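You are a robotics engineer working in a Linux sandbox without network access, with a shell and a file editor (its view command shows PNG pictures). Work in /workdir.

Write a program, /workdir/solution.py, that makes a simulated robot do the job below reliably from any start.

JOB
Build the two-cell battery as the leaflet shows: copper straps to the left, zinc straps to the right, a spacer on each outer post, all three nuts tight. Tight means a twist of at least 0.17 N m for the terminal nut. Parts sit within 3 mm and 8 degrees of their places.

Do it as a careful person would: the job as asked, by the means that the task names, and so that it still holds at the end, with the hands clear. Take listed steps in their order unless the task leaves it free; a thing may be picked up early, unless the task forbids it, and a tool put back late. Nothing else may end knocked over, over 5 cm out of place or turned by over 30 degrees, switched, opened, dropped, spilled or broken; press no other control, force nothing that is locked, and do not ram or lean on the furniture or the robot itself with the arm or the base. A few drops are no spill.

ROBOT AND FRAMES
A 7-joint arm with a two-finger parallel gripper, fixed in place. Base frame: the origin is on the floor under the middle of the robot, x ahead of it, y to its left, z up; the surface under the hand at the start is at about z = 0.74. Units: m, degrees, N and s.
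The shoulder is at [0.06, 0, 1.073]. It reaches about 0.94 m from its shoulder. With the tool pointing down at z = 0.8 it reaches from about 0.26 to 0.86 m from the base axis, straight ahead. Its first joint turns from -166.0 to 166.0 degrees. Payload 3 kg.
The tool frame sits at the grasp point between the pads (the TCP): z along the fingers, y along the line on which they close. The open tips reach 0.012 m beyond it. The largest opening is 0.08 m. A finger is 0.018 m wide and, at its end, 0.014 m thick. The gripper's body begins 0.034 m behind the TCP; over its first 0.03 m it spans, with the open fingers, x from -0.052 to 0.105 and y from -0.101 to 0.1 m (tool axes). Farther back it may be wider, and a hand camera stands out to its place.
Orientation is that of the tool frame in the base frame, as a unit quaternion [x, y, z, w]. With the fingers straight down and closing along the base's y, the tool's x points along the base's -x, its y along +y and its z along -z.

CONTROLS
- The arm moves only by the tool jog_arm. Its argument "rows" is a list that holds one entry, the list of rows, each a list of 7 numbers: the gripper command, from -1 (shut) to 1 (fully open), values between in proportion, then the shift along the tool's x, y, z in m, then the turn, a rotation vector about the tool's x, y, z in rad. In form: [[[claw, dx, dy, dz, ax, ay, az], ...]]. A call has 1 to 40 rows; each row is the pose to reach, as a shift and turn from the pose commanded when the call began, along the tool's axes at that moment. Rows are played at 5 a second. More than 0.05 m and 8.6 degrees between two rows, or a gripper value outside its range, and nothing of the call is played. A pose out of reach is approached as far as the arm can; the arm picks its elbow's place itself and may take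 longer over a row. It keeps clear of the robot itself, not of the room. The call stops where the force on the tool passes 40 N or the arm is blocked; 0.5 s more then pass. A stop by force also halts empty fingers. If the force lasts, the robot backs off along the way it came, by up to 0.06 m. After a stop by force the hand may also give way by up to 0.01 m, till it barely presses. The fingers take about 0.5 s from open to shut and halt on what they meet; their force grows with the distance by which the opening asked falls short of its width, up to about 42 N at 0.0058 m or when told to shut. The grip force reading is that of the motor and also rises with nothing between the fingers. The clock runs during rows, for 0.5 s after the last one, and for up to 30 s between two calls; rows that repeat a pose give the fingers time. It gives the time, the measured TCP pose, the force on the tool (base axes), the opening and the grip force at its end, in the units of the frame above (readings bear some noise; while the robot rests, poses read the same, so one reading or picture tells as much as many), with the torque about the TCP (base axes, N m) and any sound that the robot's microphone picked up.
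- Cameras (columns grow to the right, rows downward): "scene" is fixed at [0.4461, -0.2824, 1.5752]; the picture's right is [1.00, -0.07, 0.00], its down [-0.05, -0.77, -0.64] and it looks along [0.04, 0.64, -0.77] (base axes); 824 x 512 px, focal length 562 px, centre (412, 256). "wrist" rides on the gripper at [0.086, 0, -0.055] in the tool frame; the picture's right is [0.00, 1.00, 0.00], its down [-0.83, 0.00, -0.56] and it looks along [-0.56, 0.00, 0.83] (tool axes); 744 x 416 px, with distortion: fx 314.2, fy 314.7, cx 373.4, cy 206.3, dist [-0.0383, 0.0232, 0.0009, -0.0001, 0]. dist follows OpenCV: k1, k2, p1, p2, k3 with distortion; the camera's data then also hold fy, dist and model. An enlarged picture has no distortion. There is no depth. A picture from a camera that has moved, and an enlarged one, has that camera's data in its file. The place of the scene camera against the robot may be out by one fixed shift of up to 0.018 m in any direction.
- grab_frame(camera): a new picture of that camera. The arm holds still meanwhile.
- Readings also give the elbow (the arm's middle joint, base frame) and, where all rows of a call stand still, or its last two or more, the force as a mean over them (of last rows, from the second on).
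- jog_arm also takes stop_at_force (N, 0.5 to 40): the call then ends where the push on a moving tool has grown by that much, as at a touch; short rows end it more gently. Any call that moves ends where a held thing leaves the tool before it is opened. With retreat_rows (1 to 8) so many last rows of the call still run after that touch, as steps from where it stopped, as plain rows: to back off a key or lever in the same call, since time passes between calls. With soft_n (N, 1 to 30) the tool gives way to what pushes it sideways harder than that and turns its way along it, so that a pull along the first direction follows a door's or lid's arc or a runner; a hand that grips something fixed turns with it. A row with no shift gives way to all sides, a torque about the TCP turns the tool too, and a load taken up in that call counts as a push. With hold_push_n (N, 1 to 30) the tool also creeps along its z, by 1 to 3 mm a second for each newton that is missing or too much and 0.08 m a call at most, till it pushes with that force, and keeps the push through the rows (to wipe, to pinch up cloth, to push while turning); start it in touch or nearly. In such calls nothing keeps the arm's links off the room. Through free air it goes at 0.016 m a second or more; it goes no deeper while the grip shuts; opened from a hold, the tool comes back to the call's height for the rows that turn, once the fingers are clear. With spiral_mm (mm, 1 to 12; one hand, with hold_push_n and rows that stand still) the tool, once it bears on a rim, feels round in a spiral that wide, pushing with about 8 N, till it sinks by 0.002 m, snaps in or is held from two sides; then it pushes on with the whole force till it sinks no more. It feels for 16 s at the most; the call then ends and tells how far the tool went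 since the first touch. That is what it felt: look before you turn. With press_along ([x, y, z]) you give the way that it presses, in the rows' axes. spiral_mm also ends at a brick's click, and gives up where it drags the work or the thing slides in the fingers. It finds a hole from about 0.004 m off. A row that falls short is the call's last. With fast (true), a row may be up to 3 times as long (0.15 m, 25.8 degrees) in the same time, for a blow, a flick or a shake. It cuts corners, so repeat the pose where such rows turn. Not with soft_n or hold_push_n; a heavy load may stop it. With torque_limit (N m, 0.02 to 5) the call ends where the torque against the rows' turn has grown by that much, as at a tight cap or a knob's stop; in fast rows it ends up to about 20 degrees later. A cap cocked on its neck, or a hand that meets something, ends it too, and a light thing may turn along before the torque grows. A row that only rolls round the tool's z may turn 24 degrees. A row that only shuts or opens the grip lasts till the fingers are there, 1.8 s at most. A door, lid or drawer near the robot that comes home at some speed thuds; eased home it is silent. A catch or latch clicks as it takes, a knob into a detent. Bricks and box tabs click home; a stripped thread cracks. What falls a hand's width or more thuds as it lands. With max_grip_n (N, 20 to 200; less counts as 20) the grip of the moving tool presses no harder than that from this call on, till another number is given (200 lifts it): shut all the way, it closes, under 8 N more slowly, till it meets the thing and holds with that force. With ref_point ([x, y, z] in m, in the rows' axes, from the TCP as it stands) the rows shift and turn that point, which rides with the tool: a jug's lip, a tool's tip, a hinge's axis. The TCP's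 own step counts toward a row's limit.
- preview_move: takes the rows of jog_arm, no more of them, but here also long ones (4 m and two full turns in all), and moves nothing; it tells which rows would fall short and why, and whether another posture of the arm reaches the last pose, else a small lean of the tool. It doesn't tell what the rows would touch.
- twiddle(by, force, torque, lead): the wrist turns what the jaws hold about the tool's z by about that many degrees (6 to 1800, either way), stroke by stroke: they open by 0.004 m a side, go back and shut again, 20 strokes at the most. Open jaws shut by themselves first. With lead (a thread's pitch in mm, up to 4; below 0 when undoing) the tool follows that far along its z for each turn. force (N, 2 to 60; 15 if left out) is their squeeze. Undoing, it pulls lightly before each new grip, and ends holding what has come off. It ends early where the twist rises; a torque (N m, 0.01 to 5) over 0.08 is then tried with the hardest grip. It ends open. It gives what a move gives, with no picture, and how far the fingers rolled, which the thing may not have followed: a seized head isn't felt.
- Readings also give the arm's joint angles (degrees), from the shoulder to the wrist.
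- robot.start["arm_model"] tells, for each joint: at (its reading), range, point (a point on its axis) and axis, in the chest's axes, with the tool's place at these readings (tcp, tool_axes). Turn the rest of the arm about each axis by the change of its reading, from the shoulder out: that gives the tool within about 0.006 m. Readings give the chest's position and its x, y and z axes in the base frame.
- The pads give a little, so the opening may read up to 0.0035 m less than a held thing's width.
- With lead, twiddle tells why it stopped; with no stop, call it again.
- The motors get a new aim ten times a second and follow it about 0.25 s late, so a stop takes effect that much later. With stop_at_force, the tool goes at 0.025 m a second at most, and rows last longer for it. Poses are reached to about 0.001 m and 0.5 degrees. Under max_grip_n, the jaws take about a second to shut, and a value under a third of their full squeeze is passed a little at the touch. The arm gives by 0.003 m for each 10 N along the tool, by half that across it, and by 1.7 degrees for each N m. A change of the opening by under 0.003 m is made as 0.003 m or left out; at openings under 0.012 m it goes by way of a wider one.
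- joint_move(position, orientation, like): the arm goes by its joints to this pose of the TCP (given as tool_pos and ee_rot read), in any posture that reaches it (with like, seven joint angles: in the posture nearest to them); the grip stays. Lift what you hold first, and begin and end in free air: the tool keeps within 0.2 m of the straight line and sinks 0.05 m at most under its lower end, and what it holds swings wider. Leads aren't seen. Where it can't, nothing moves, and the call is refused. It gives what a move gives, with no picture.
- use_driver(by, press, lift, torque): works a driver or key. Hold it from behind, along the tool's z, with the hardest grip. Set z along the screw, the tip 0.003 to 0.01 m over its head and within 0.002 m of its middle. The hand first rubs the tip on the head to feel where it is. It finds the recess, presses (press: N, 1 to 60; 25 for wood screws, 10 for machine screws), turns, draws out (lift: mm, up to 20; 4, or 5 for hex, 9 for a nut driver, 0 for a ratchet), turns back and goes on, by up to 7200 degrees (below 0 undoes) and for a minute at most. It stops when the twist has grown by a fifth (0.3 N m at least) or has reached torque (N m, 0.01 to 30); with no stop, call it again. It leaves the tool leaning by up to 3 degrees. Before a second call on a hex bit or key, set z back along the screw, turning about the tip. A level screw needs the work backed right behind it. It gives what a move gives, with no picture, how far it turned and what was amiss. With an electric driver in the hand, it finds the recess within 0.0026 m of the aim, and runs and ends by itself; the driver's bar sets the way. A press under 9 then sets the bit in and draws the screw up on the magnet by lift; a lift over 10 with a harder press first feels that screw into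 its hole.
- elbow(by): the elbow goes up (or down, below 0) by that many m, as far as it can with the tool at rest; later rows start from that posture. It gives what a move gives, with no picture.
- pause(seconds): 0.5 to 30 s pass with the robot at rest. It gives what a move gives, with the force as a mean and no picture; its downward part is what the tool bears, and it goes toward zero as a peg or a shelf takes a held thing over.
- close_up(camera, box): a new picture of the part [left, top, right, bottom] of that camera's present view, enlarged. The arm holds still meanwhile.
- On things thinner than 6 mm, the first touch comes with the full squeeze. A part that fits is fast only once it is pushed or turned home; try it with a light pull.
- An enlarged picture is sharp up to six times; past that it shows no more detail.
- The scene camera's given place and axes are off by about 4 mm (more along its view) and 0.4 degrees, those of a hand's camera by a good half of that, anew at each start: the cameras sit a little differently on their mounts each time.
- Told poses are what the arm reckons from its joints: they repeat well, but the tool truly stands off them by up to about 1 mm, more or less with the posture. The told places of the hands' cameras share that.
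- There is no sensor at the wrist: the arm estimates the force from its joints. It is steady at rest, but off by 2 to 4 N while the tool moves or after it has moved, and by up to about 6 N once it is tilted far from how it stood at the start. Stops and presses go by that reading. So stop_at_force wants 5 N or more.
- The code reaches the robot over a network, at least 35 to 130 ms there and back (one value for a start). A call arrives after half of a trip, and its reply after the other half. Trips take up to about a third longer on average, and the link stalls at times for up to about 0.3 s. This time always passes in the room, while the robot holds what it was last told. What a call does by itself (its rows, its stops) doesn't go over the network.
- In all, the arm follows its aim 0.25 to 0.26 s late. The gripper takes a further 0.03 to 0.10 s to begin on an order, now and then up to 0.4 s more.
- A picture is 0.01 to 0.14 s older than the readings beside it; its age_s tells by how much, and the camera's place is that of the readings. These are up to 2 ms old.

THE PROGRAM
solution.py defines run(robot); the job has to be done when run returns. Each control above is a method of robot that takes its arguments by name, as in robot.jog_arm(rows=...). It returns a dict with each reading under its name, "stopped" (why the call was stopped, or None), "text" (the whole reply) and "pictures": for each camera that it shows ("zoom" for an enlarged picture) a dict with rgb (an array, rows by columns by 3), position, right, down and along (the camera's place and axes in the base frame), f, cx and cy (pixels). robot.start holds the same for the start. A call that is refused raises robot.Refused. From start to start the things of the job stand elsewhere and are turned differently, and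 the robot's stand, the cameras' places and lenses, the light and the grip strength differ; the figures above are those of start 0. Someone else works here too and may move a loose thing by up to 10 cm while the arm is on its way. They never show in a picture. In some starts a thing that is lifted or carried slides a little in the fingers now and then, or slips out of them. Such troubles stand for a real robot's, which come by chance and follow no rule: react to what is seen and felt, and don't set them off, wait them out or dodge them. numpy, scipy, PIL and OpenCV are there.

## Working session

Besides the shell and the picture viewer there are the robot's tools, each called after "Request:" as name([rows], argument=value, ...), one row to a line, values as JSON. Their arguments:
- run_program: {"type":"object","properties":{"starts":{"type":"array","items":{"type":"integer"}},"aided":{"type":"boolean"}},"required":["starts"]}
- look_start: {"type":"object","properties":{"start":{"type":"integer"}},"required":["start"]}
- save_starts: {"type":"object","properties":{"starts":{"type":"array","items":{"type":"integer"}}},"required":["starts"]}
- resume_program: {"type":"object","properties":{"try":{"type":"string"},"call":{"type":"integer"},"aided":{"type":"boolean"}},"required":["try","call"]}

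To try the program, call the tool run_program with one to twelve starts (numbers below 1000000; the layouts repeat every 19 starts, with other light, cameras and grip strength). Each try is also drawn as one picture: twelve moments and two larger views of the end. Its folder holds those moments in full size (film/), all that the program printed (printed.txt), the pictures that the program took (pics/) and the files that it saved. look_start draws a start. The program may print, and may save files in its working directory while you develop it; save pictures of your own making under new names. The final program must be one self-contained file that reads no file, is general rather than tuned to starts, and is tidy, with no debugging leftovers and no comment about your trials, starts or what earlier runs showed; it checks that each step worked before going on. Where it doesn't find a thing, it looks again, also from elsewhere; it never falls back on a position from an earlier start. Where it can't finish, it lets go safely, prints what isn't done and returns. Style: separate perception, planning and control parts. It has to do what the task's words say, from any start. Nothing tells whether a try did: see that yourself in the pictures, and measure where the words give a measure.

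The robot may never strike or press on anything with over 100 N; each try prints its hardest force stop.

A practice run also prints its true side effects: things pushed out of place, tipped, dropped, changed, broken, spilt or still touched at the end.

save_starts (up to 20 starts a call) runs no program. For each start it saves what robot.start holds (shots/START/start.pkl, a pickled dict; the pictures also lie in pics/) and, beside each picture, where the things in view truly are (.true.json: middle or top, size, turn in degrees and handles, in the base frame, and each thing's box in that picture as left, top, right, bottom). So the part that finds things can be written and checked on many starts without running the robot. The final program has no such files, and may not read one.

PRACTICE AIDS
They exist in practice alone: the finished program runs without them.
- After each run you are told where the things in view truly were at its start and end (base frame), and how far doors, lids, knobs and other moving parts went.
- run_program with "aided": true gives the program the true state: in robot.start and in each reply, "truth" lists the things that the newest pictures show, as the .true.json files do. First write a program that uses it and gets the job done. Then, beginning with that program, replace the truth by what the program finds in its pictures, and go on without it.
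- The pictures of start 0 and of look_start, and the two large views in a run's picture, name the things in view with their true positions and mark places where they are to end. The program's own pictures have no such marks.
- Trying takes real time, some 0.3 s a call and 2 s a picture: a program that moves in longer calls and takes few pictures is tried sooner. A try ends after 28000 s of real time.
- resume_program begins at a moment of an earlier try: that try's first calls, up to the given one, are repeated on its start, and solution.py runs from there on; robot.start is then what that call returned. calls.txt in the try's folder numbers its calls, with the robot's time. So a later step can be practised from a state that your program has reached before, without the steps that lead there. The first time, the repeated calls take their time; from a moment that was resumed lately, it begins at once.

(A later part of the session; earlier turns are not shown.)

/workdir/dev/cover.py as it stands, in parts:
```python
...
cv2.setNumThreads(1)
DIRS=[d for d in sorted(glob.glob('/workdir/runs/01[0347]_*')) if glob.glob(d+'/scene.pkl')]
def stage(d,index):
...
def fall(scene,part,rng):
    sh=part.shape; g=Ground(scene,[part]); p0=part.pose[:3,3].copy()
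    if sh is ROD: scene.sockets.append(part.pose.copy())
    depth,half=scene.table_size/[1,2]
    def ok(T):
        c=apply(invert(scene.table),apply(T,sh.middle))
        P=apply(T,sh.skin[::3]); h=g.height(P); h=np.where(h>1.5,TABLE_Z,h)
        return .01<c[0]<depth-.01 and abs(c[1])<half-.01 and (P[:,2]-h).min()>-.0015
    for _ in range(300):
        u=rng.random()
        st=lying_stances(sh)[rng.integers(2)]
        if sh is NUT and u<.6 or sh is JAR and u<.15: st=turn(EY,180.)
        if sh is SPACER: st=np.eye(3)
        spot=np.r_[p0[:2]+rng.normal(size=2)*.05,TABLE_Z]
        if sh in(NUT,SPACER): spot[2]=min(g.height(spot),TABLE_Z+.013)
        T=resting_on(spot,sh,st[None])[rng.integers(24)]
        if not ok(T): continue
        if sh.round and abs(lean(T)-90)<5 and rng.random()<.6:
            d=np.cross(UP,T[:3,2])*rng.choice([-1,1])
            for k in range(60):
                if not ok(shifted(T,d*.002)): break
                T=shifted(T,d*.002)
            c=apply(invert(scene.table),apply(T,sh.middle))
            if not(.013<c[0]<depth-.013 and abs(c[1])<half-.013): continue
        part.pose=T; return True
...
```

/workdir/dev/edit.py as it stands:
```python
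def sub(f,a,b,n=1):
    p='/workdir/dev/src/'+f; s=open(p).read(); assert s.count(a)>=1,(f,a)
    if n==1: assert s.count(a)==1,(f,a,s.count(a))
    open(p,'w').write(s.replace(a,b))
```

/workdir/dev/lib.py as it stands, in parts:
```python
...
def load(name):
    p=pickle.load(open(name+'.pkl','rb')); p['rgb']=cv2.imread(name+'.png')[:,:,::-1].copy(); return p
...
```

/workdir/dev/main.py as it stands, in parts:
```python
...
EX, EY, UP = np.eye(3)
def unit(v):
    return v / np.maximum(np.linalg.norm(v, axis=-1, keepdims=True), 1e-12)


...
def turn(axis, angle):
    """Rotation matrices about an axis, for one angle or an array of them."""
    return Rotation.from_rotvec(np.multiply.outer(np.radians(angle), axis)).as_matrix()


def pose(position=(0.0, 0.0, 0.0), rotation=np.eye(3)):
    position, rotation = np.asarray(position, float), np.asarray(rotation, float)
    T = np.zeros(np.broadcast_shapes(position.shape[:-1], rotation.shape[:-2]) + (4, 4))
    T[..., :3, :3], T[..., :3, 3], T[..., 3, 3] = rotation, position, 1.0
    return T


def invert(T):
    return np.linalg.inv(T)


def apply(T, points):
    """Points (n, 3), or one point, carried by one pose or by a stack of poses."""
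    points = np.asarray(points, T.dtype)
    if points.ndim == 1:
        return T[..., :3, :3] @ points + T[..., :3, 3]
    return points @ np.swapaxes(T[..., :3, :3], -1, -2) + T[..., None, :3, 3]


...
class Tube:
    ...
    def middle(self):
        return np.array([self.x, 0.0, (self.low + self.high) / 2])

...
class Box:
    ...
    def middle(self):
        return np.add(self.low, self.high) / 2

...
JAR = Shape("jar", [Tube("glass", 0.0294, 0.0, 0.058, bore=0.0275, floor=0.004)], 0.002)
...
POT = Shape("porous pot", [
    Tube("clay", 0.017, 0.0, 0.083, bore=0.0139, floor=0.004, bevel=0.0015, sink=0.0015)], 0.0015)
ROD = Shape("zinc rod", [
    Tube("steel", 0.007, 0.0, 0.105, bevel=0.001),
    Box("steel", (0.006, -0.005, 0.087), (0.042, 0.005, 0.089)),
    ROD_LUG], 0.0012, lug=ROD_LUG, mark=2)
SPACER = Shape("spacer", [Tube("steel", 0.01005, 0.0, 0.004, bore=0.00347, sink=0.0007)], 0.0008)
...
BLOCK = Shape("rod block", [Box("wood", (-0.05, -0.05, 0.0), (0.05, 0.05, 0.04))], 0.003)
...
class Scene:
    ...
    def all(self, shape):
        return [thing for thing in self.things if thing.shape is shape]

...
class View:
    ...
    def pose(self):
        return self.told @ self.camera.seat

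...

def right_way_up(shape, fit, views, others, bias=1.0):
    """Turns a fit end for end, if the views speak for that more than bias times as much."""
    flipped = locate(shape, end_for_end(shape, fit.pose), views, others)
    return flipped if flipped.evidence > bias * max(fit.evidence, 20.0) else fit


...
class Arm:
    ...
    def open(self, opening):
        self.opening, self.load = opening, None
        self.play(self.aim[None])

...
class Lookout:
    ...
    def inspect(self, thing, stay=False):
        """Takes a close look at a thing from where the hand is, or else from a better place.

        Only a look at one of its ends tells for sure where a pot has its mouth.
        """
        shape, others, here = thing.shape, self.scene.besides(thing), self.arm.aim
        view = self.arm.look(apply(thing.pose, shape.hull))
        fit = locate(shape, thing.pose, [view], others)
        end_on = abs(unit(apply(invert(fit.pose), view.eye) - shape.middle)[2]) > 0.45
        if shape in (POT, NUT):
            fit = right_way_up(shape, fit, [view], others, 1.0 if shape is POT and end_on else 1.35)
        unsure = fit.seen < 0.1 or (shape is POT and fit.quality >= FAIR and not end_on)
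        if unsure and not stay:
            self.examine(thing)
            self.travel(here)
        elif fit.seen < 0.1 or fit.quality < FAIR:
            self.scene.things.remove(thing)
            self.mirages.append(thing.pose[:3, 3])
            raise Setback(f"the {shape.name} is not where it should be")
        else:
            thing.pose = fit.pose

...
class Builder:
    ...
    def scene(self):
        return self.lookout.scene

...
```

```bash
cd /workdir/dev; python - <<'E'
from edit import sub
sub('60_lookout.py','''        end_on = abs(unit(apply(invert(fit.pose), view.eye) - shape.middle)[2]) > 0.45
''','''        end_on = shows_end(shape, fit.pose, view)
''')
sub('35_search.py','''def right_way_up(''','''def shows_end(shape, T, view):
    """Whether a view shows the face at one end of a part, at more than a grazing angle."""
    eye = apply(invert(T), view.eye) - shape.middle
    return abs(eye[2]) - shape.middle[2] > 0.07 * np.linalg.norm(eye)


def right_way_up(''')
E
cd ..; python dev/build.py; awk 'length>100' dev/main.py
python - <<'E'
import re
s=open('/workdir/dev/cover.py').read()
s=s.replace("DIRS=[d for d in sorted(glob.glob('/workdir/runs/01[0347]_*')) if glob.glob(d+'/scene.pkl')]","DIRS=[d for d in sorted(glob.glob('/workdir/runs/02[0-9]_*')) if glob.glob(d+'/scene.pkl') and len(pickle.load(open(d+'/scene.pkl','rb'))['things'])==17]")
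s=s.replace("sh is JAR and u<.15","sh in(JAR,POT) and u<.2")
s=s.replace("""        if sh is SPACER: st=np.eye(3)
""","""        if sh is SPACER: st=np.eye(3)
        if sh is ROD and u<.5:
            B=scene.all(BLOCK)[0].pose
            T=pose(apply(B,(*rng.uniform(-.035,.035,2),.047)),turn(UP,rng.uniform(0,360))@turn(EY,90.))
            sgn=rng.choice([-1,1]); last=None
            for roll in np.arange(92,0,-4.):
                P=T@pose((0,0,-.0525),turn(UP,sgn*roll))
                if not ok(P): break
                last=P
            if last is None: continue
            part.pose=last; return True
""")
open('/workdir/dev/cover.py','w').write(s)
E
(timeout 560 python dev/cover.py 14 9 8 > /tmp/c1.txt 2>&1 &) ; timeout 560 python dev/cover.py 14 5 4 > /tmp/c2.txt 2>&1; sleep 15; cat /tmp/c1.txt /tmp/c2.txt
```

```text
9 0 start99 right zinc rod [ 0.25 -0.22] p90>0(15) S0>0(0) 2s
9 1 tart132 right zinc rod [ 0.16 -0.24] p90>0(14) S0>0(0) 2s
9 2 tart145 right zinc rod [ 0.32 -0.3 ] p90>90(26) p90>0(12) S0>0(0) 4s
9 3 tart132 right zinc rod [ 0.18 -0.29] p90>0(17) S0>0(0) 3s
9 4 start68 right zinc rod [ 0.32 -0.19] p90>90(25) p90>0(12) S0>0(0) 4s
9 5 tart168 right zinc rod [ 0.39 -0.27] p90>90(32) p90>0(12) S0>0(0) 8s
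9 6 tart160 right zinc rod [ 0.31 -0.24] p90>90(22) p90>0(15) S0>0(0) 7s
9 7 tart152 right zinc rod [ 0.35 -0.38] NONE 11s
9 8 tart105 right zinc rod [ 0.32 -0.25] S90>0(12) 4s
9 9 start61 right zinc rod [ 0.26 -0.2 ] p90>90(33) S90>0(8) 6s
9 10 tart147 right zinc rod [ 0.33 -0.22] p90>90(21) p90>0(15) S0>0(0) 6s
9 11 tart132 right zinc rod [ 0.18 -0.23] p90>90(21) p90>0(15) S0>0(0) 7s
9 12 tart108 right zinc rod [ 0.4  -0.21] p90>90(25) S90>0(8) 3s
9 13 tart144 right zinc rod [ 0.4 -0.2] p90>90(26) S90>0(8) 5s
== right zinc rod 13 / 14
8 0 tart147 left zinc rod [ 0.32 -0.23] p90>90(31) p90>0(12) S0>0(0) 10s
8 1 start59 left zinc rod [ 0.34 -0.14] push S90>0(8) 20s
8 2 tart160 left zinc rod [ 0.29 -0.21] push p90>90(26) p90>90(24) p90>90(25) p90>90(24) p90>90(25) p90>90(24) p90>90(25) p90>90(24) p90>90(25) LOOP 44s
8 3 tart138 left zinc rod [ 0.32 -0.27] S90>0(10) 2s
8 4 tart105 left zinc rod [ 0.3 -0.2] push push push push NONE 66s
8 5 tart106 left zinc rod [ 0.34 -0.17] p90>90(25) p90>0(15) S0>1(0) 5s
8 6 tart108 left zinc rod [ 0.29 -0.31] p90>90(22) p90>0(16) S0>0(0) 6s
8 7 start97 left zinc rod [ 0.41 -0.01] p90>90(23) S90>0(11) 3s
8 8 tart155 left zinc rod [ 0.03 -0.2 ] p90>90(21) S90>0(11) 4s
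8 9 tart144 left zinc rod [ 0.29 -0.23] push push p90>90(21) S90>0(11) 32s
8 10 tart105 left zinc rod [ 0.44 -0.27] NONE 9s
8 11 tart158 left zinc rod [ 0.36 -0.13] push p90>90(24) p90>0(15) S0>0(0) 17s
8 12 tart145 left zinc rod [ 0.26 -0.24] p90>90(29) p90>0(12) S0>0(0) 3s
8 13 tart132 left zinc rod [ 0.16 -0.23] p90>0(14) S0>0(1) 3s
== left zinc rod 11 / 14
5 0 tart144 right porous pot [ 0.2  -0.18] p90>90(22) S90>0(10) 6s
5 1 start72 right porous pot [ 0.37 -0.16] p90>90(22) S90>0(10) 3s
5 2 tart132 right porous pot [ 0.54 -0.23] NONE 5s
5 3 tart103 right porous pot [ 0.38 -0.07] p90>90(21) p90>0(12) S0>0(1) 9s
5 4 tart105 right porous pot [ 0.39 -0.  ] p180>90(25) p90>0(12) S0>0(1) 14s
5 5 tart152 right porous pot [ 0.38 -0.07] p90>90(21) S90>0(10) 7s
5 6 start67 right porous pot [ 0.45 -0.01] push p90>0(15) S0>0(1) 27s
5 7 start67 right porous pot [0.37 0.03] p180>90(25) S90>0(10) 8s
5 8 start72 right porous pot [ 0.33 -0.03] p180>90(29) p90>0(12) S0>0(1) 12s
5 9 tart135 right porous pot [ 0.15 -0.28] p90>0(12) S0>0(1) 8s
5 10 start99 right porous pot [ 0.35 -0.15] NONE 17s
5 11 tart167 right porous pot [ 0.41 -0.  ] p90>0(16) S0>0(1) 8s
5 12 start65 right porous pot [ 0.33 -0.03] p180>180(36) p180>90(25) S90>0(10) 17s
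5 13 tart132 right porous pot [0.41 0.02] push push NONE 39s
== right porous pot 11 / 14
4 0 tart147 left porous pot [ 0.26 -0.31] p90>90(22) S90>0(11) 4s
4 1 tart145 left porous pot [ 0.44 -0.16] push push NONE 26s
4 2 tart148 left porous pot [ 0.44 -0.02] p90>12(19) S0>0(1) 7s
4 3 tart150 left porous pot [ 0.12 -0.28] S90>0(12) 2s
4 4 tart163 left porous pot [ 0.22 -0.32] p90>90(20) S90>0(11) 3s
4 5 tart160 left porous pot [ 0.14 -0.41] p180>90(25) p90>0(12) S0>0(1) 8s
4 6 start65 left porous pot [ 0.22 -0.21] p180>90(25) S90>0(10) 6s
4 7 tart144 left porous pot [ 0.23 -0.27] p90>12(15) S0>0(1) 5s
4 8 start99 left porous pot [ 0.54 -0.33] NONE 4s
4 9 tart167 left porous pot [ 0.46 -0.04] push p90>90(24) S90>0(10) 13s
4 10 tart147 left porous pot [ 0.17 -0.29] p180>90(26) S90>0(11) 5s
4 11 tart163 left porous pot [ 0.23 -0.18] p180>90(25) p90>0(12) S0>0(1) 11s
4 12 tart145 left porous pot [ 0.41 -0.15] p180>90(26) p90>0(12) S0>0(1) 6s
4 13 tart168 left porous pot [ 0.25 -0.33] p90>90(20) p90>0(12) S0>0(1) 5s
== left porous pot 12 / 14
```

```bash
cd /workdir; cat dev/cmap.py | head -40
```

```text
import sys; sys.path.insert(0,'/workdir/dev')
from cover import *
def draw(scene,part,trail,title):
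    N=380; k=N/1.1
    P=apply(scene.table,grid(np.arange(N)/k*-1+.85,np.arange(N)/k*-1+.55,[0]))
    h=Ground(scene).height(P).reshape(N,N)
    im=cv2.applyColorMap(np.clip((h-.74)*2000,0,255).astype(np.uint8),cv2.COLORMAP_JET)
    px=lambda p:(lambda q:(int((.55-q[1])*k),int((.85-q[0])*k)))(apply(invert(scene.table),np.array(p,float)))
    cv2.circle(im,px(SHOULDER),int(.807*k),(255,255,255),1)
    for i,p in enumerate(trail): cv2.circle(im,px(p),7 if i==0 else 2,(255,0,255),-1 if i else 1)
    cv2.putText(im,title,(5,20),0,.6,(255,255,255),2); return im
ims=[]
for a in sys.argv[1:]:
    index,seed=map(int,a.split(':'))
    d,scene,base,seat,part=case(index,seed); trail=[apply(part.pose,part.shape.middle)]
    sc=copy.deepcopy(scene.table); im0=None; p0=part.pose.copy()
    for _ in range(4):
        st=plan_push(part,scene)
        if st is None: break
        part.pose=shifted(part.pose,unit((st[1]-st[0])[:3,3])*PUSH); trail.append(apply(part.pose,part.shape.middle))
    part.pose=p0
    ims.append(draw(scene,part,trail,a))
sheet(ims,4)
```

```bash
cd /workdir; python dev/cmap.py 5:10 5:13 4:1 5:2 4:8 9:7 8:10 8:4
```

```text
(no output)
```

View /tmp/m.png

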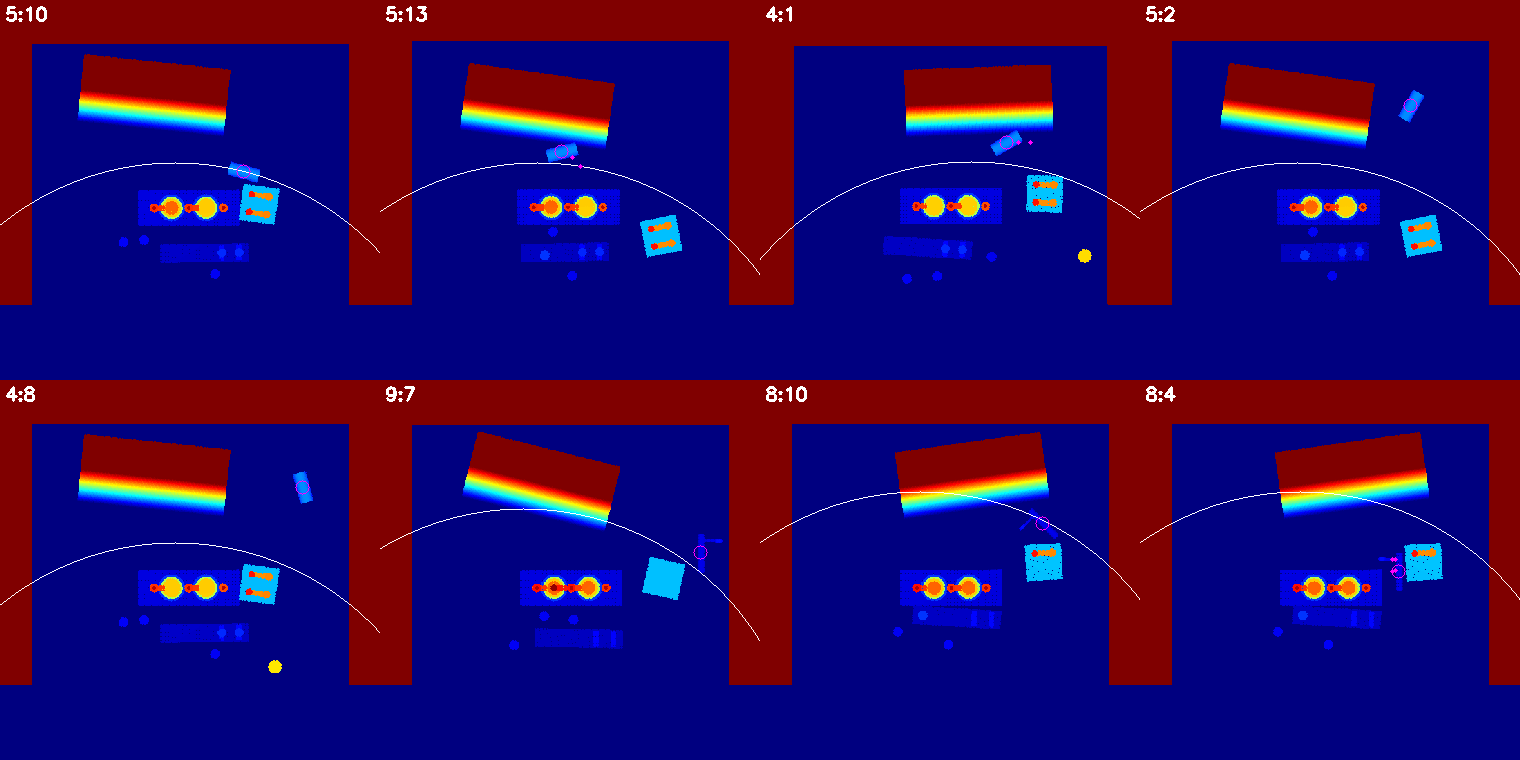

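```bash
cd /workdir; (timeout 560 python dev/cover.py 10 1 3 > /tmp/c1.txt 2>&1 &) ; timeout 560 python dev/cover.py 10 12 2 > /tmp/c2.txt 2>&1; sleep 20; cat /tmp/c1.txt /tmp/c2.txt
```

```text
1 0 tart113 right jar [0.09 0.21] p90>12(15) S0>0(2) 5s
1 1 tart101 right jar [0.18 0.36] p90>90(22) p90>0(12) S0>0(2) 8s
1 2 tart101 right jar [0.18 0.38] p180>90(27) p90>0(12) S0>0(2) 5s
1 3 start67 right jar [0.24 0.24] p90>0(13) S0>0(2) 3s
1 4 start99 right jar [0.42 0.14] p90>90(24) p90>0(11) S0>0(2) 5s
1 5 tart160 right jar [0.08 0.35] p90>90(23) p90>0(13) S0>0(2) 6s
1 6 start72 right jar [0.14 0.21] p180>90(27) p90>0(12) S0>0(2) 8s
1 7 start65 right jar [0.16 0.36] p90>90(23) p90>0(13) S0>0(2) 9s
1 8 tart113 right jar [0.05 0.2 ] p90>12(15) S0>0(2) 5s
1 9 tart142 right jar [0.28 0.18] p90>0(13) S0>0(2) 6s
== right jar 10 / 10
3 0 tart152 right copper sleeve [0.35 0.3 ] p90>0(12) S0>0(1) 5s
3 1 tart132 right copper sleeve [0.38 0.27] p90>12(17) S0>0(1) 5s
3 2 tart103 right copper sleeve [0.4  0.36] p90>12(20) S0>0(1) 7s
3 3 start97 right copper sleeve [0.37 0.34] p90>0(15) S0>0(1) 5s
3 4 tart144 right copper sleeve [0.39 0.01] p90>90(21) p90>0(12) S0>0(1) 8s
3 5 start70 right copper sleeve [0.35 0.27] p90>90(21) p90>0(12) S0>0(1) 6s
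3 6 start61 right copper sleeve [0.34 0.26] p90>90(21) p90>0(12) S0>0(1) 8s
3 7 tart167 right copper sleeve [0.24 0.27] p90>90(20) p90>0(12) S0>0(1) 10s
3 8 tart158 right copper sleeve [0.22 0.38] p90>90(25) p90>0(12) S0>0(1) 11s
3 9 tart151 right copper sleeve [0.38 0.21] p90>0(14) S0>0(1) 5s
== right copper sleeve 10 / 10
12 0 tart138 right nut [0.13 0.01] p180>105(30) S105>0(10) 4s
12 1 start61 right nut [0.25 0.28] p90>90(20) S90>0(6) 4s
12 2 start59 right nut [0.22 0.13] p180>105(30) p105>90(20) S90>0(6) 10s
12 3 start59 right nut [0.21 0.13] p180>105(30) p105>90(20) S90>0(6) 6s
12 4 tart158 right nut [ 0.1  -0.09] p180>180(37) p180>105(31) S105>0(10) 9s
12 5 tart105 right nut [0.26 0.16] push S90>0(6) 8s
12 6 tart145 right nut [ 0.15 -0.09] p180>105(32) p105>90(20) S90>0(6) 7s
12 7 start68 right nut [ 0.19 -0.04] p180>105(32) S105>0(10) 9s
12 8 tart148 right nut [0.15 0.12] S90>0(6) 1s
12 9 tart131 right nut [0.12 0.02] push p90>90(20) S90>0(6) 22s
== right nut 10 / 10
2 0 tart155 left copper sleeve [0.39 0.02] p90>90(20) p90>0(11) S0>0(2) 12s
2 1 tart113 left copper sleeve [0.38 0.21] p90>0(16) S0>0(1) 6s
2 2 start61 left copper sleeve [0.22 0.4 ] push push push push NONE 145s
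2 3 tart151 left copper sleeve [0.25 0.24] p90>0(17) S0>0(1) 5s
2 4 tart147 left copper sleeve [0.4  0.03] p90>90(22) p90>0(12) S0>0(2) 6s
2 5 start65 left copper sleeve [0.14 0.2 ] p90>12(17) S0>0(1) 4s
2 6 start65 left copper sleeve [0.18 0.31] p90>0(12) S0>0(1) 4s
2 7 start68 left copper sleeve [0.38 0.15] p90>90(21) p90>0(12) S0>0(2) 5s
2 8 tart108 left copper sleeve [0.37 0.31] p90>0(17) S0>0(1) 3s
2 9 tart148 left copper sleeve [0.28 0.26] p90>12(18) S0>0(2) 3s
== left copper sleeve 9 / 10
```

```bash
cd /workdir; (timeout 560 python /tmp/nom.py 0 > /tmp/c1.txt 2>&1 &) ; timeout 560 python /tmp/nom.py 1 > /tmp/c2.txt 2>&1; sleep 25; cat /tmp/c1.txt /tmp/c2.txt
```

```text
L16 1.8 1.9 1.5 1.5 1.3 1.4 1.6 1.9 0.2 1.0 0.5 0.5 0.8
L8 2.1 2.0 1.5 1.7 1.3 1.3 1.9 2.0 0.2 0.2 0.6 0.3 0.3
L6 2.1 2.1 1.4 2.1 1.3 1.4 1.9 1.9 0.2 0.2 0.2 0.3 0.4
L0 1.9 2.3 1.6 2.5 1.3 1.3 1.9 1.9 0.2 0.3 0.5 0.7 1.5
L18 1.8 1.8 1.4 1.4 1.3 *por13.6 1.3 1.9 1.9 0.3 0.3 0.5 0.5 3.0
L14 1.8 1.9 2.3 3.8 1.3 3.8 1.9 1.9 0.2 1.5 0.5 0.6 0.5
L12 2.1 2.1 4.3 7.6 1.5 2.1 1.9 1.9 0.2 0.2 0.2 0.2 0.3
L2 1.8 2.1 1.4 1.4 1.3 1.3 1.9 1.9 0.2 0.3 0.5 0.5 0.5
L4 2.1 2.1 1.4 1.8 1.3 3.3 1.9 1.9 0.2 0.2 0.3 0.3 0.6
L10 1.9 1.9 1.4 1.6 1.3 1.4 1.9 2.7 0.3 0.3 0.5 0.5 1.5
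L15 1.8 1.8 1.4 7.3 1.3 1.3 1.9 2.2 0.3 1.9 0.5 0.5 0.5
L13 1.9 2.1 1.4 1.5 1.3 1.3 1.9 1.9 0.2 0.3 0.6 0.8 1.7
L11 *cop6.4 2.2 2.5 1.4 1.7 1.3 1.3 1.9 1.9 0.3 0.3 0.5 0.6 1.6
L3 2.1 2.1 1.4 1.5 1.3 1.3 1.6 1.6 0.2 0.2 0.5 0.5 1.8
L17 1.8 2.6 1.7 *cop10.0 1.4 1.3 1.3 1.9 1.9 0.9 2.4 0.3 0.4 4.7
L9 1.9 2.2 1.7 4.6 1.3 1.3 1.9 1.9 0.2 0.9 0.5 0.5 *nut20.5 6.3
L5 1.9 2.1 1.4 1.6 1.3 1.3 1.9 1.9 3.3 7.3 2.8 0.3 1.4
L7 2.1 2.3 1.4 1.4 1.3 1.3 1.9 1.9 0.2 0.3 0.2 0.3 2.7
L1 1.9 1.9 1.6 1.9 1.3 1.7 1.9 1.9 0.2 0.2 1.9 1.5 1.7
```

```bash
cd /workdir; python dev/cmap.py 2:2 2:4 12:5 12:9
```

```text
(no output)
```

View /tmp/m.png

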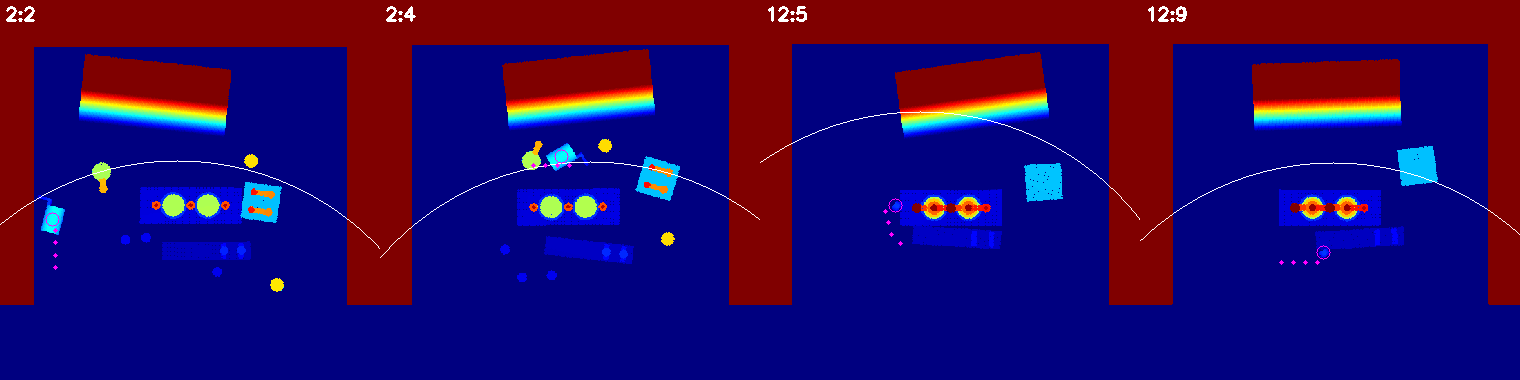

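```bash
cd /workdir; cp -r dev/src dev/src_v5; cat > solution.py <<'E'
import sys; sys.path.insert(0,'/workdir/dev')
import harness, main
harness.DROP={'jar':0.2,'copper sleeve':0.25,'porous pot':0.45,'spacer':0.25,'zinc rod':0.4,'nut':0.25}
harness.MOCK=['none']
def run(robot): harness.run(main,robot)
E
```

```text
(no output)
```

Request:
run_program(starts=[152,167,153,154,156,159,162,170], aided=true)

```text
start 152: the program ran to its end; ended at 838 s after 354 calls; force stops 0; side effects: none; picture: runs/030_start152/film.png
truly, at the start (base frame, m): battery jar middle [0.373, 0.368, 0.769], turned 110.0 degrees; copper sleeve middle [0.436, 0.468, 0.785], turned -138.0 degrees; porous pot middle [0.671, 0.38, 0.781], turned -132.0 degrees; zinc rod middle [0.751, 0.125, 0.797], turned -58.0 degrees; spacer washer middle [0.511, 0.155, 0.758], turned -46.0 degrees; battery jar middle [0.354, 0.496, 0.769], turned -52.0 degrees; copper sleeve middle [0.387, 0.617, 0.785], turned 36.0 degrees; porous pot middle [0.56, 0.009, 0.781], turned 111.0 degrees; zinc rod middle [0.795, 0.153, 0.797], turned -58.0 degrees; spacer washer middle [0.545, 0.119, 0.758], turned -46.0 degrees; terminal nut middle [0.451, 0.307, 0.747], turned 159.0 degrees; terminal nut middle [0.329, 0.309, 0.747], turned 9.0 degrees; terminal nut middle [0.503, 0.24, 0.747], turned 42.0 degrees
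truly, at the end (base frame, m): battery jar middle [0.6, 0.274, 0.781], turned 160.0 degrees; copper sleeve middle [0.587, 0.287, 0.801], turned -45.0 degrees; porous pot middle [0.6, 0.275, 0.797], turned -72.0 degrees; zinc rod middle [0.619, 0.256, 0.813], turned -45.0 degrees; spacer washer middle [0.635, 0.24, 0.844], turned -46.0 degrees; battery jar middle [0.529, 0.345, 0.781], turned -63.0 degrees; copper sleeve middle [0.516, 0.358, 0.801], turned -45.0 degrees; porous pot middle [0.529, 0.345, 0.797], turned -159.0 degrees; zinc rod middle [0.548, 0.326, 0.813], turned -45.0 degrees; spacer washer middle [0.494, 0.381, 0.848], turned -3.0 degrees; terminal nut middle [0.564, 0.31, 0.863], turned -159.0 degrees; terminal nut middle [0.635, 0.239, 0.863], turned 79.0 degrees; terminal nut middle [0.493, 0.381, 0.863], turned 75.0 degrees; parts board middle [0.473, 0.188, 0.748], turned -42.0 degrees; rod block middle [0.772, 0.14, 0.76], turned -57.0 degrees; leaflet middle [0.721, 0.584, 0.873], turned -59.0 degrees
right copper sleeve: the part slipped out of the fingers
right porous pot: the part slipped out of the fingers
right spacer: the part slipped out of the fingers
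left zinc rod: the part slipped out of the fingers
right zinc rod: the part slipped out of the fingers
left nut: the part slipped out of the fingers
right nut: the part slipped out of the fingers
The battery is built and its three nuts are tight.
real 1178 cpu 159 s 409 MB sim 837.9

start 167: the program ran to its end; ended at 818 s after 344 calls; force stops 0; side effects: none; picture: runs/030_start167/film.png
truly, at the start (base frame, m): battery jar middle [0.308, 0.432, 0.769], turned -117.0 degrees; copper sleeve middle [0.228, 0.589, 0.785], turned -65.0 degrees; porous pot middle [0.678, 0.415, 0.781], turned -57.0 degrees; zinc rod middle [0.816, 0.264, 0.797], turned -42.0 degrees; spacer washer middle [0.53, 0.279, 0.758], turned -44.0 degrees; battery jar middle [0.204, 0.47, 0.769], turned 31.0 degrees; copper sleeve middle [0.352, 0.533, 0.785], turned 34.0 degrees; porous pot middle [0.627, 0.084, 0.781], turned 14.0 degrees; zinc rod middle [0.851, 0.303, 0.797], turned -42.0 degrees; spacer washer middle [0.566, 0.244, 0.758], turned -44.0 degrees; terminal nut middle [0.43, 0.287, 0.747], turned -35.0 degrees; terminal nut middle [0.336, 0.366, 0.747], turned 137.0 degrees; terminal nut middle [0.496, 0.166, 0.747], turned -57.0 degrees; parts board middle [0.494, 0.314, 0.748], turned -44.0 degrees; weight tray middle [0.148, 0.813, 0.907], turned -45.0 degrees
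truly, at the end (base frame, m): battery jar middle [0.528, 0.416, 0.781], turned -132.0 degrees; copper sleeve middle [0.586, 0.357, 0.801], turned -46.0 degrees; porous pot middle [0.529, 0.415, 0.797], turned 34.0 degrees; zinc rod middle [0.548, 0.397, 0.813], turned -45.0 degrees; spacer washer middle [0.635, 0.31, 0.844], turned -17.0 degrees; battery jar middle [0.599, 0.345, 0.781], turned 2.0 degrees; copper sleeve middle [0.516, 0.428, 0.801], turned -45.0 degrees; porous pot middle [0.6, 0.344, 0.797], turned 89.0 degrees; zinc rod middle [0.618, 0.327, 0.813], turned -45.0 degrees; spacer washer middle [0.494, 0.452, 0.848], turned -30.0 degrees; terminal nut middle [0.635, 0.31, 0.863], turned 28.0 degrees; terminal nut middle [0.564, 0.38, 0.863], turned 175.0 degrees; terminal nut middle [0.494, 0.451, 0.863], turned 12.0 degrees; parts board middle [0.494, 0.314, 0.748], turned -44.0 degrees; rod block middle [0.833, 0.284, 0.76], turned -42.0 degrees; leaflet middle [0.834, 0.572, 0.873], turned -43.0 degrees
truly, parts that move: dishes drawer slides from 0 (shut) to 380 (open) mm: 0 at the start, 0 to 0 on the way, 0 at the end
right jar: the part slipped out of the fingers
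right copper sleeve: the part slipped out of the fingers
left porous pot: the part slipped out of the fingers
left zinc rod: the part slipped out of the fingers
right zinc rod: the part slipped out of the fingers
middle nut: the part slipped out of the fingers
The battery is built and its three nuts are tight.
real 1068 cpu 134 s 405 MB sim 818.3

start 153: the program ran to its end; ended at 852 s after 303 calls; force stops 0; side effects: cell copper on the floor; picture: runs/030_start153/film.png
truly, at the start (base frame, m): battery jar middle [0.1, 0.586, 0.769], turned 120.0 degrees; copper sleeve middle [0.342, 0.305, 0.785], turned -64.0 degrees; porous pot middle [0.713, 0.453, 0.781], turned -43.0 degrees; zinc rod middle [0.644, 0.3, 0.797], turned -72.0 degrees; spacer washer middle [0.433, 0.32, 0.758], turned -45.0 degrees; battery jar middle [0.244, 0.568, 0.769], turned 87.0 degrees; copper sleeve middle [0.544, 0.534, 0.785], turned -54.0 degrees; porous pot middle [0.52, 0.22, 0.781], turned 17.0 degrees; zinc rod middle [0.693, 0.316, 0.797], turned -72.0 degrees; spacer washer middle [0.469, 0.285, 0.758], turned -45.0 degrees; terminal nut middle [0.355, 0.502, 0.747], turned -53.0 degrees; terminal nut middle [0.38, 0.444, 0.747], turned 144.0 degrees; terminal nut middle [0.416, 0.385, 0.749], turned 28.0 degrees; rod block middle [0.668, 0.309, 0.76], turned -72.0 degrees; parts board middle [0.398, 0.356, 0.748], turned -45.0 degrees
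truly, at the end (base frame, m): battery jar middle [0.529, 0.415, 0.781], turned 90.0 degrees; porous pot middle [0.713, 0.453, 0.781], turned -43.0 degrees; zinc rod middle [0.644, 0.3, 0.797], turned -72.0 degrees; spacer washer middle [0.433, 0.32, 0.758], turned -45.0 degrees; battery jar middle [0.458, 0.486, 0.781], turned 72.0 degrees; copper sleeve middle [0.446, 0.499, 0.801], turned -45.0 degrees; porous pot middle [0.52, 0.22, 0.781], turned 17.0 degrees; zinc rod middle [0.693, 0.316, 0.797], turned -72.0 degrees; spacer washer middle [0.469, 0.285, 0.758], turned -45.0 degrees; terminal nut middle [0.355, 0.502, 0.747], turned -53.0 degrees; terminal nut middle [0.38, 0.444, 0.747], turned 144.0 degrees; terminal nut middle [0.416, 0.385, 0.749], turned 28.0 degrees; rod block middle [0.668, 0.309, 0.76], turned -72.0 degrees; leaflet middle [0.776, 0.625, 0.873], turned -43.0 degrees; parts board middle [0.398, 0.356, 0.748], turned -45.0 degrees
truly, parts that move: lab balance tare button slides from 0 (shut) to 2 (open) mm: -0 at the start, -0 to -0 on the way, -0 at the end
left jar: the part slipped out of the fingers
left copper sleeve: the part slipped out of the fingers
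Stopped: there is no copper sleeve that the hand can get at
Not done: right copper sleeve, left porous pot, right porous pot, left spacer, right spacer, left zinc rod, right zinc rod, left nut, middle nut, right nut
real 1329 cpu 434 s 448 MB sim 852.1

start 154: the program ran to its end; ended at 726 s after 312 calls; force stops 0; side effects: none; picture: runs/030_start154/film.png
truly, at the start (base frame, m): battery jar middle [0.191, 0.472, 0.769], turned 12.0 degrees; copper sleeve middle [0.402, 0.591, 0.785], turned -10.0 degrees; porous pot middle [0.525, 0.171, 0.781], turned 120.0 degrees; zinc rod middle [0.699, 0.228, 0.797], turned -46.0 degrees; spacer washer middle [0.474, 0.137, 0.758], turned -45.0 degrees; battery jar middle [0.276, 0.224, 0.769], turned -133.0 degrees; copper sleeve middle [0.264, 0.375, 0.785], turned 36.0 degrees; porous pot middle [0.579, 0.078, 0.781], turned -73.0 degrees; zinc rod middle [0.737, 0.264, 0.797], turned -46.0 degrees; spacer washer middle [0.509, 0.102, 0.758], turned -45.0 degrees; terminal nut middle [0.351, 0.327, 0.747], turned -33.0 degrees; terminal nut middle [0.298, 0.287, 0.747], turned -140.0 degrees; terminal nut middle [0.371, 0.135, 0.747], turned -72.0 degrees; 20 g calibration weight middle [0.127, 0.693, 0.916], turned -45.0 degrees; weight tray middle [0.113, 0.707, 0.907], turned -45.0 degrees; 50 g calibration weight middle [0.104, 0.716, 0.92], turned -45.0 degrees
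truly, at the end (base frame, m): battery jar middle [0.565, 0.239, 0.781], turned -30.0 degrees; copper sleeve middle [0.552, 0.252, 0.801], turned -45.0 degrees; porous pot middle [0.494, 0.31, 0.797], turned -169.0 degrees; zinc rod middle [0.582, 0.221, 0.813], turned -45.0 degrees; spacer washer middle [0.458, 0.346, 0.848], turned -18.0 degrees; battery jar middle [0.494, 0.31, 0.781], turned -118.0 degrees; copper sleeve middle [0.481, 0.323, 0.801], turned -45.0 degrees; porous pot middle [0.564, 0.24, 0.797], turned 147.0 degrees; zinc rod middle [0.513, 0.291, 0.813], turned -45.0 degrees; spacer washer middle [0.6, 0.204, 0.844], turned -43.0 degrees; terminal nut middle [0.6, 0.204, 0.863], turned 41.0 degrees; terminal nut middle [0.458, 0.345, 0.863], turned -116.0 degrees; terminal nut middle [0.529, 0.275, 0.863], turned -25.0 degrees; rod block middle [0.717, 0.247, 0.76], turned -47.0 degrees; parts board middle [0.438, 0.172, 0.748], turned -45.0 degrees; leaflet middle [0.747, 0.506, 0.873], turned -51.0 degrees
truly, parts that move: lab balance tare button slides from 0 (shut) to 2 (open) mm: -0 at the start, -0 to -0 on the way, -0 at the end; lab balance side door slides from 0 (shut) to 108 (open) mm: 0 at the start, 0 to 0 on the way, 0 at the end
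right porous pot: the part slipped out of the fingers
left zinc rod: the part slipped out of the fingers
right nut: the part slipped out of the fingers
The battery is built and its three nuts are tight.
real 1005 cpu 106 s 402 MB sim 725.5

start 156: the program ran to its end; ended at 794 s after 341 calls; force stops 0; side effects: none; picture: runs/030_start156/film.png
truly, at the start (base frame, m): battery jar middle [0.545, 0.6, 0.769], turned -121.0 degrees; copper sleeve middle [0.308, 0.706, 0.785], turned 94.0 degrees; porous pot middle [0.779, 0.419, 0.781], turned -122.0 degrees; zinc rod middle [0.694, 0.298, 0.797], turned -53.0 degrees; spacer washer middle [0.54, 0.29, 0.758], turned -44.0 degrees; battery jar middle [0.26, 0.549, 0.769], turned -156.0 degrees; copper sleeve middle [0.439, 0.688, 0.785], turned 50.0 degrees; porous pot middle [0.578, 0.112, 0.781], turned 173.0 degrees; zinc rod middle [0.736, 0.329, 0.797], turned -53.0 degrees; spacer washer middle [0.575, 0.255, 0.758], turned -44.0 degrees; terminal nut middle [0.36, 0.514, 0.747], turned -112.0 degrees; terminal nut middle [0.407, 0.476, 0.747], turned -3.0 degrees; terminal nut middle [0.482, 0.261, 0.747], turned -69.0 degrees; parts board middle [0.504, 0.325, 0.748], turned -44.0 degrees; rod block middle [0.715, 0.314, 0.76], turned -53.0 degrees
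truly, at the end (base frame, m): battery jar middle [0.6, 0.415, 0.781], turned -108.0 degrees; copper sleeve middle [0.516, 0.499, 0.801], turned -45.0 degrees; porous pot middle [0.6, 0.415, 0.797], turned 159.0 degrees; zinc rod middle [0.548, 0.467, 0.813], turned -45.0 degrees; spacer washer middle [0.494, 0.522, 0.848], turned -45.0 degrees; battery jar middle [0.529, 0.487, 0.781], turned -172.0 degrees; copper sleeve middle [0.588, 0.428, 0.801], turned -45.0 degrees; porous pot middle [0.529, 0.487, 0.797], turned -113.0 degrees; zinc rod middle [0.618, 0.397, 0.813], turned -45.0 degrees; spacer washer middle [0.635, 0.38, 0.844], turned -47.0 degrees; terminal nut middle [0.635, 0.38, 0.863], turned -85.0 degrees; terminal nut middle [0.564, 0.451, 0.863], turned 42.0 degrees; terminal nut middle [0.494, 0.522, 0.863], turned -13.0 degrees; rod block middle [0.715, 0.314, 0.76], turned -53.0 degrees; parts board middle [0.504, 0.325, 0.748], turned -44.0 degrees
left copper sleeve: the copper sleeve is not where it should be
right copper sleeve: the part slipped out of the fingers
left porous pot: the part slipped out of the fingers
right porous pot: the part slipped out of the fingers
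left zinc rod: the part slipped out of the fingers
right zinc rod: the part slipped out of the fingers
middle nut: the part slipped out of the fingers
The battery is built and its three nuts are tight.
real 1038 cpu 133 s 418 MB sim 793.9

start 159: the program ran to its end; ended at 758 s after 335 calls; force stops 0; side effects: none; picture: runs/030_start159/film.png
truly, at the start (base frame, m): battery jar middle [0.489, -0.427, 0.769], turned -1.0 degrees; copper sleeve middle [0.312, -0.25, 0.785], turned -96.0 degrees; porous pot middle [0.076, -0.645, 0.781], turned 122.0 degrees; zinc rod middle [0.335, -0.597, 0.797], turned -133.0 degrees; spacer washer middle [0.155, -0.448, 0.758], turned -134.0 degrees; battery jar middle [0.62, -0.293, 0.769], turned 81.0 degrees; copper sleeve middle [0.408, -0.163, 0.785], turned -53.0 degrees; porous pot middle [0.146, -0.369, 0.781], turned 146.0 degrees; zinc rod middle [0.372, -0.633, 0.797], turned -133.0 degrees; spacer washer middle [0.12, -0.484, 0.758], turned -134.0 degrees; terminal nut middle [0.241, -0.346, 0.755], turned -168.0 degrees; terminal nut middle [0.251, -0.449, 0.747], turned -92.0 degrees; terminal nut middle [0.166, -0.527, 0.747], turned 18.0 degrees; parts board middle [0.19, -0.412, 0.748], turned -134.0 degrees
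truly, at the end (base frame, m): battery jar middle [0.309, -0.494, 0.781], turned -43.0 degrees; copper sleeve middle [0.393, -0.411, 0.801], turned -135.0 degrees; porous pot middle [0.38, -0.422, 0.797], turned -149.0 degrees; zinc rod middle [0.291, -0.513, 0.813], turned -135.0 degrees; spacer washer middle [0.274, -0.529, 0.844], turned -134.0 degrees; battery jar middle [0.38, -0.424, 0.781], turned 81.0 degrees; copper sleeve middle [0.322, -0.482, 0.801], turned -135.0 degrees; porous pot middle [0.309, -0.494, 0.797], turned -138.0 degrees; zinc rod middle [0.361, -0.442, 0.813], turned -135.0 degrees; spacer washer middle [0.416, -0.388, 0.848], turned -137.0 degrees; terminal nut middle [0.416, -0.387, 0.863], turned -153.0 degrees; terminal nut middle [0.274, -0.529, 0.863], turned 58.0 degrees; terminal nut middle [0.345, -0.458, 0.863], turned 47.0 degrees; parts board middle [0.189, -0.411, 0.748], turned -133.0 degrees; rod block middle [0.354, -0.614, 0.76], turned -133.0 degrees; leaflet middle [0.565, -0.686, 0.873], turned -128.0 degrees
left copper sleeve: the copper sleeve is not where it should be
right copper sleeve: the part slipped out of the fingers
left porous pot: the part slipped out of the fingers
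middle nut: the part slipped out of the fingers
right nut: the part slipped out of the fingers
The battery is built and its three nuts are tight.
real 1079 cpu 137 s 415 MB sim 758.4

start 162: the program ran to its end; ended at 414 s after 116 calls; force stops 0; side effects: none; picture: runs/030_start162/film.png
truly, at the start (base frame, m): battery jar middle [0.406, 0.521, 0.769], turned 126.0 degrees; copper sleeve middle [0.197, 0.369, 0.785], turned 79.0 degrees; porous pot middle [0.531, 0.405, 0.781], turned 37.0 degrees; zinc rod middle [0.718, 0.153, 0.797], turned -42.0 degrees; spacer washer middle [0.477, 0.199, 0.758], turned -48.0 degrees; battery jar middle [0.115, 0.462, 0.769], turned 111.0 degrees; copper sleeve middle [0.291, 0.598, 0.785], turned 30.0 degrees; porous pot middle [0.456, 0.1, 0.781], turned 112.0 degrees; zinc rod middle [0.753, 0.191, 0.797], turned -42.0 degrees; spacer washer middle [0.51, 0.162, 0.758], turned -48.0 degrees; terminal nut middle [0.37, 0.199, 0.747], turned 124.0 degrees; terminal nut middle [0.379, 0.311, 0.755], turned -179.0 degrees; terminal nut middle [0.294, 0.328, 0.747], turned 163.0 degrees; parts board middle [0.444, 0.237, 0.748], turned -48.0 degrees
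truly, at the end (base frame, m): battery jar middle [0.458, 0.345, 0.781], turned 110.0 degrees; copper sleeve middle [0.446, 0.358, 0.801], turned -45.0 degrees; porous pot middle [0.531, 0.405, 0.781], turned 37.0 degrees; zinc rod middle [0.718, 0.153, 0.797], turned -42.0 degrees; spacer washer middle [0.477, 0.199, 0.758], turned -48.0 degrees; battery jar middle [0.529, 0.274, 0.781], turned 70.0 degrees; copper sleeve middle [0.246, 0.703, 0.747], turned 163.0 degrees; porous pot middle [0.456, 0.1, 0.781], turned 112.0 degrees; zinc rod middle [0.753, 0.191, 0.797], turned -42.0 degrees; spacer washer middle [0.51, 0.162, 0.758], turned -48.0 degrees; terminal nut middle [0.37, 0.199, 0.747], turned 124.0 degrees; terminal nut middle [0.379, 0.311, 0.755], turned -179.0 degrees; terminal nut middle [0.294, 0.328, 0.747], turned 163.0 degrees; lab balance tare button middle [0.195, 0.818, 0.961], slid to -0.0 (shut 0.0, open 0.002); 20 g calibration weight middle [0.092, 0.728, 0.916], turned -45.0 degrees; weight tray middle [0.077, 0.742, 0.907], turned -45.0 degrees
truly, parts that move: lab balance tare button slides from 0 (shut) to 2 (open) mm: -0 at the start, -0 to -0 on the way, -0 at the end; lab balance side door slides from 0 (shut) to 108 (open) mm: 0 at the start, 0 to 0 on the way, 0 at the end
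left jar: the jar is not where it should be
right copper sleeve: the part slipped out of the fingers
Stopped: there is no copper sleeve that the hand can get at
Not done: right copper sleeve, left porous pot, right porous pot, left spacer, right spacer, left zinc rod, right zinc rod, left nut, middle nut, right nut
real 653 cpu 174 s 375 MB sim 414.2

start 170: the program ran to its end; ended at 849 s after 364 calls; force stops 0; side effects: none; picture: runs/030_start170/film.png
truly, at the start (base frame, m): battery jar middle [0.369, 0.328, 0.769], turned -21.0 degrees; copper sleeve middle [0.405, 0.668, 0.785], turned 72.0 degrees; porous pot middle [0.912, 0.31, 0.781], turned -122.0 degrees; zinc rod middle [0.716, 0.144, 0.797], turned -34.0 degrees; spacer washer middle [0.536, 0.294, 0.758], turned -44.0 degrees; battery jar middle [0.319, 0.432, 0.769], turned 162.0 degrees; copper sleeve middle [0.561, 0.583, 0.785], turned 135.0 degrees; porous pot middle [0.623, 0.129, 0.781], turned -14.0 degrees; zinc rod middle [0.745, 0.187, 0.797], turned -34.0 degrees; spacer washer middle [0.572, 0.26, 0.758], turned -44.0 degrees; terminal nut middle [0.453, 0.365, 0.755], turned 172.0 degrees; terminal nut middle [0.518, 0.396, 0.747], turned -173.0 degrees; terminal nut middle [0.467, 0.266, 0.747], turned -122.0 degrees; parts board middle [0.5, 0.329, 0.748], turned -44.0 degrees; rod block middle [0.73, 0.166, 0.76], turned -34.0 degrees
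truly, at the end (base frame, m): battery jar middle [0.635, 0.381, 0.781], turned -126.0 degrees; copper sleeve middle [0.622, 0.393, 0.801], turned -45.0 degrees; porous pot middle [0.636, 0.38, 0.797], turned -18.0 degrees; zinc rod middle [0.653, 0.362, 0.813], turned -45.0 degrees; spacer washer middle [0.529, 0.487, 0.848], turned -44.0 degrees; battery jar middle [0.564, 0.452, 0.781], turned 42.0 degrees; copper sleeve middle [0.552, 0.464, 0.801], turned -45.0 degrees; porous pot middle [0.565, 0.451, 0.797], turned 61.0 degrees; zinc rod middle [0.583, 0.433, 0.813], turned -45.0 degrees; spacer washer middle [0.67, 0.346, 0.844], turned -13.0 degrees; terminal nut middle [0.6, 0.416, 0.863], turned -137.0 degrees; terminal nut middle [0.67, 0.345, 0.863], turned 84.0 degrees; terminal nut middle [0.529, 0.486, 0.863], turned -32.0 degrees; parts board middle [0.497, 0.329, 0.748], turned -44.0 degrees; rod block middle [0.73, 0.166, 0.76], turned -34.0 degrees; leaflet middle [0.738, 0.677, 0.873], turned -52.0 degrees
right jar: the part slipped out of the fingers
left copper sleeve: the part slipped out of the fingers
left zinc rod: the part slipped out of the fingers
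right zinc rod: the part slipped out of the fingers
left nut: the part slipped out of the fingers
right nut: the part slipped out of the fingers
The battery is built and its three nuts are tight.
real 1134 cpu 138 s 409 MB sim 849.0
```

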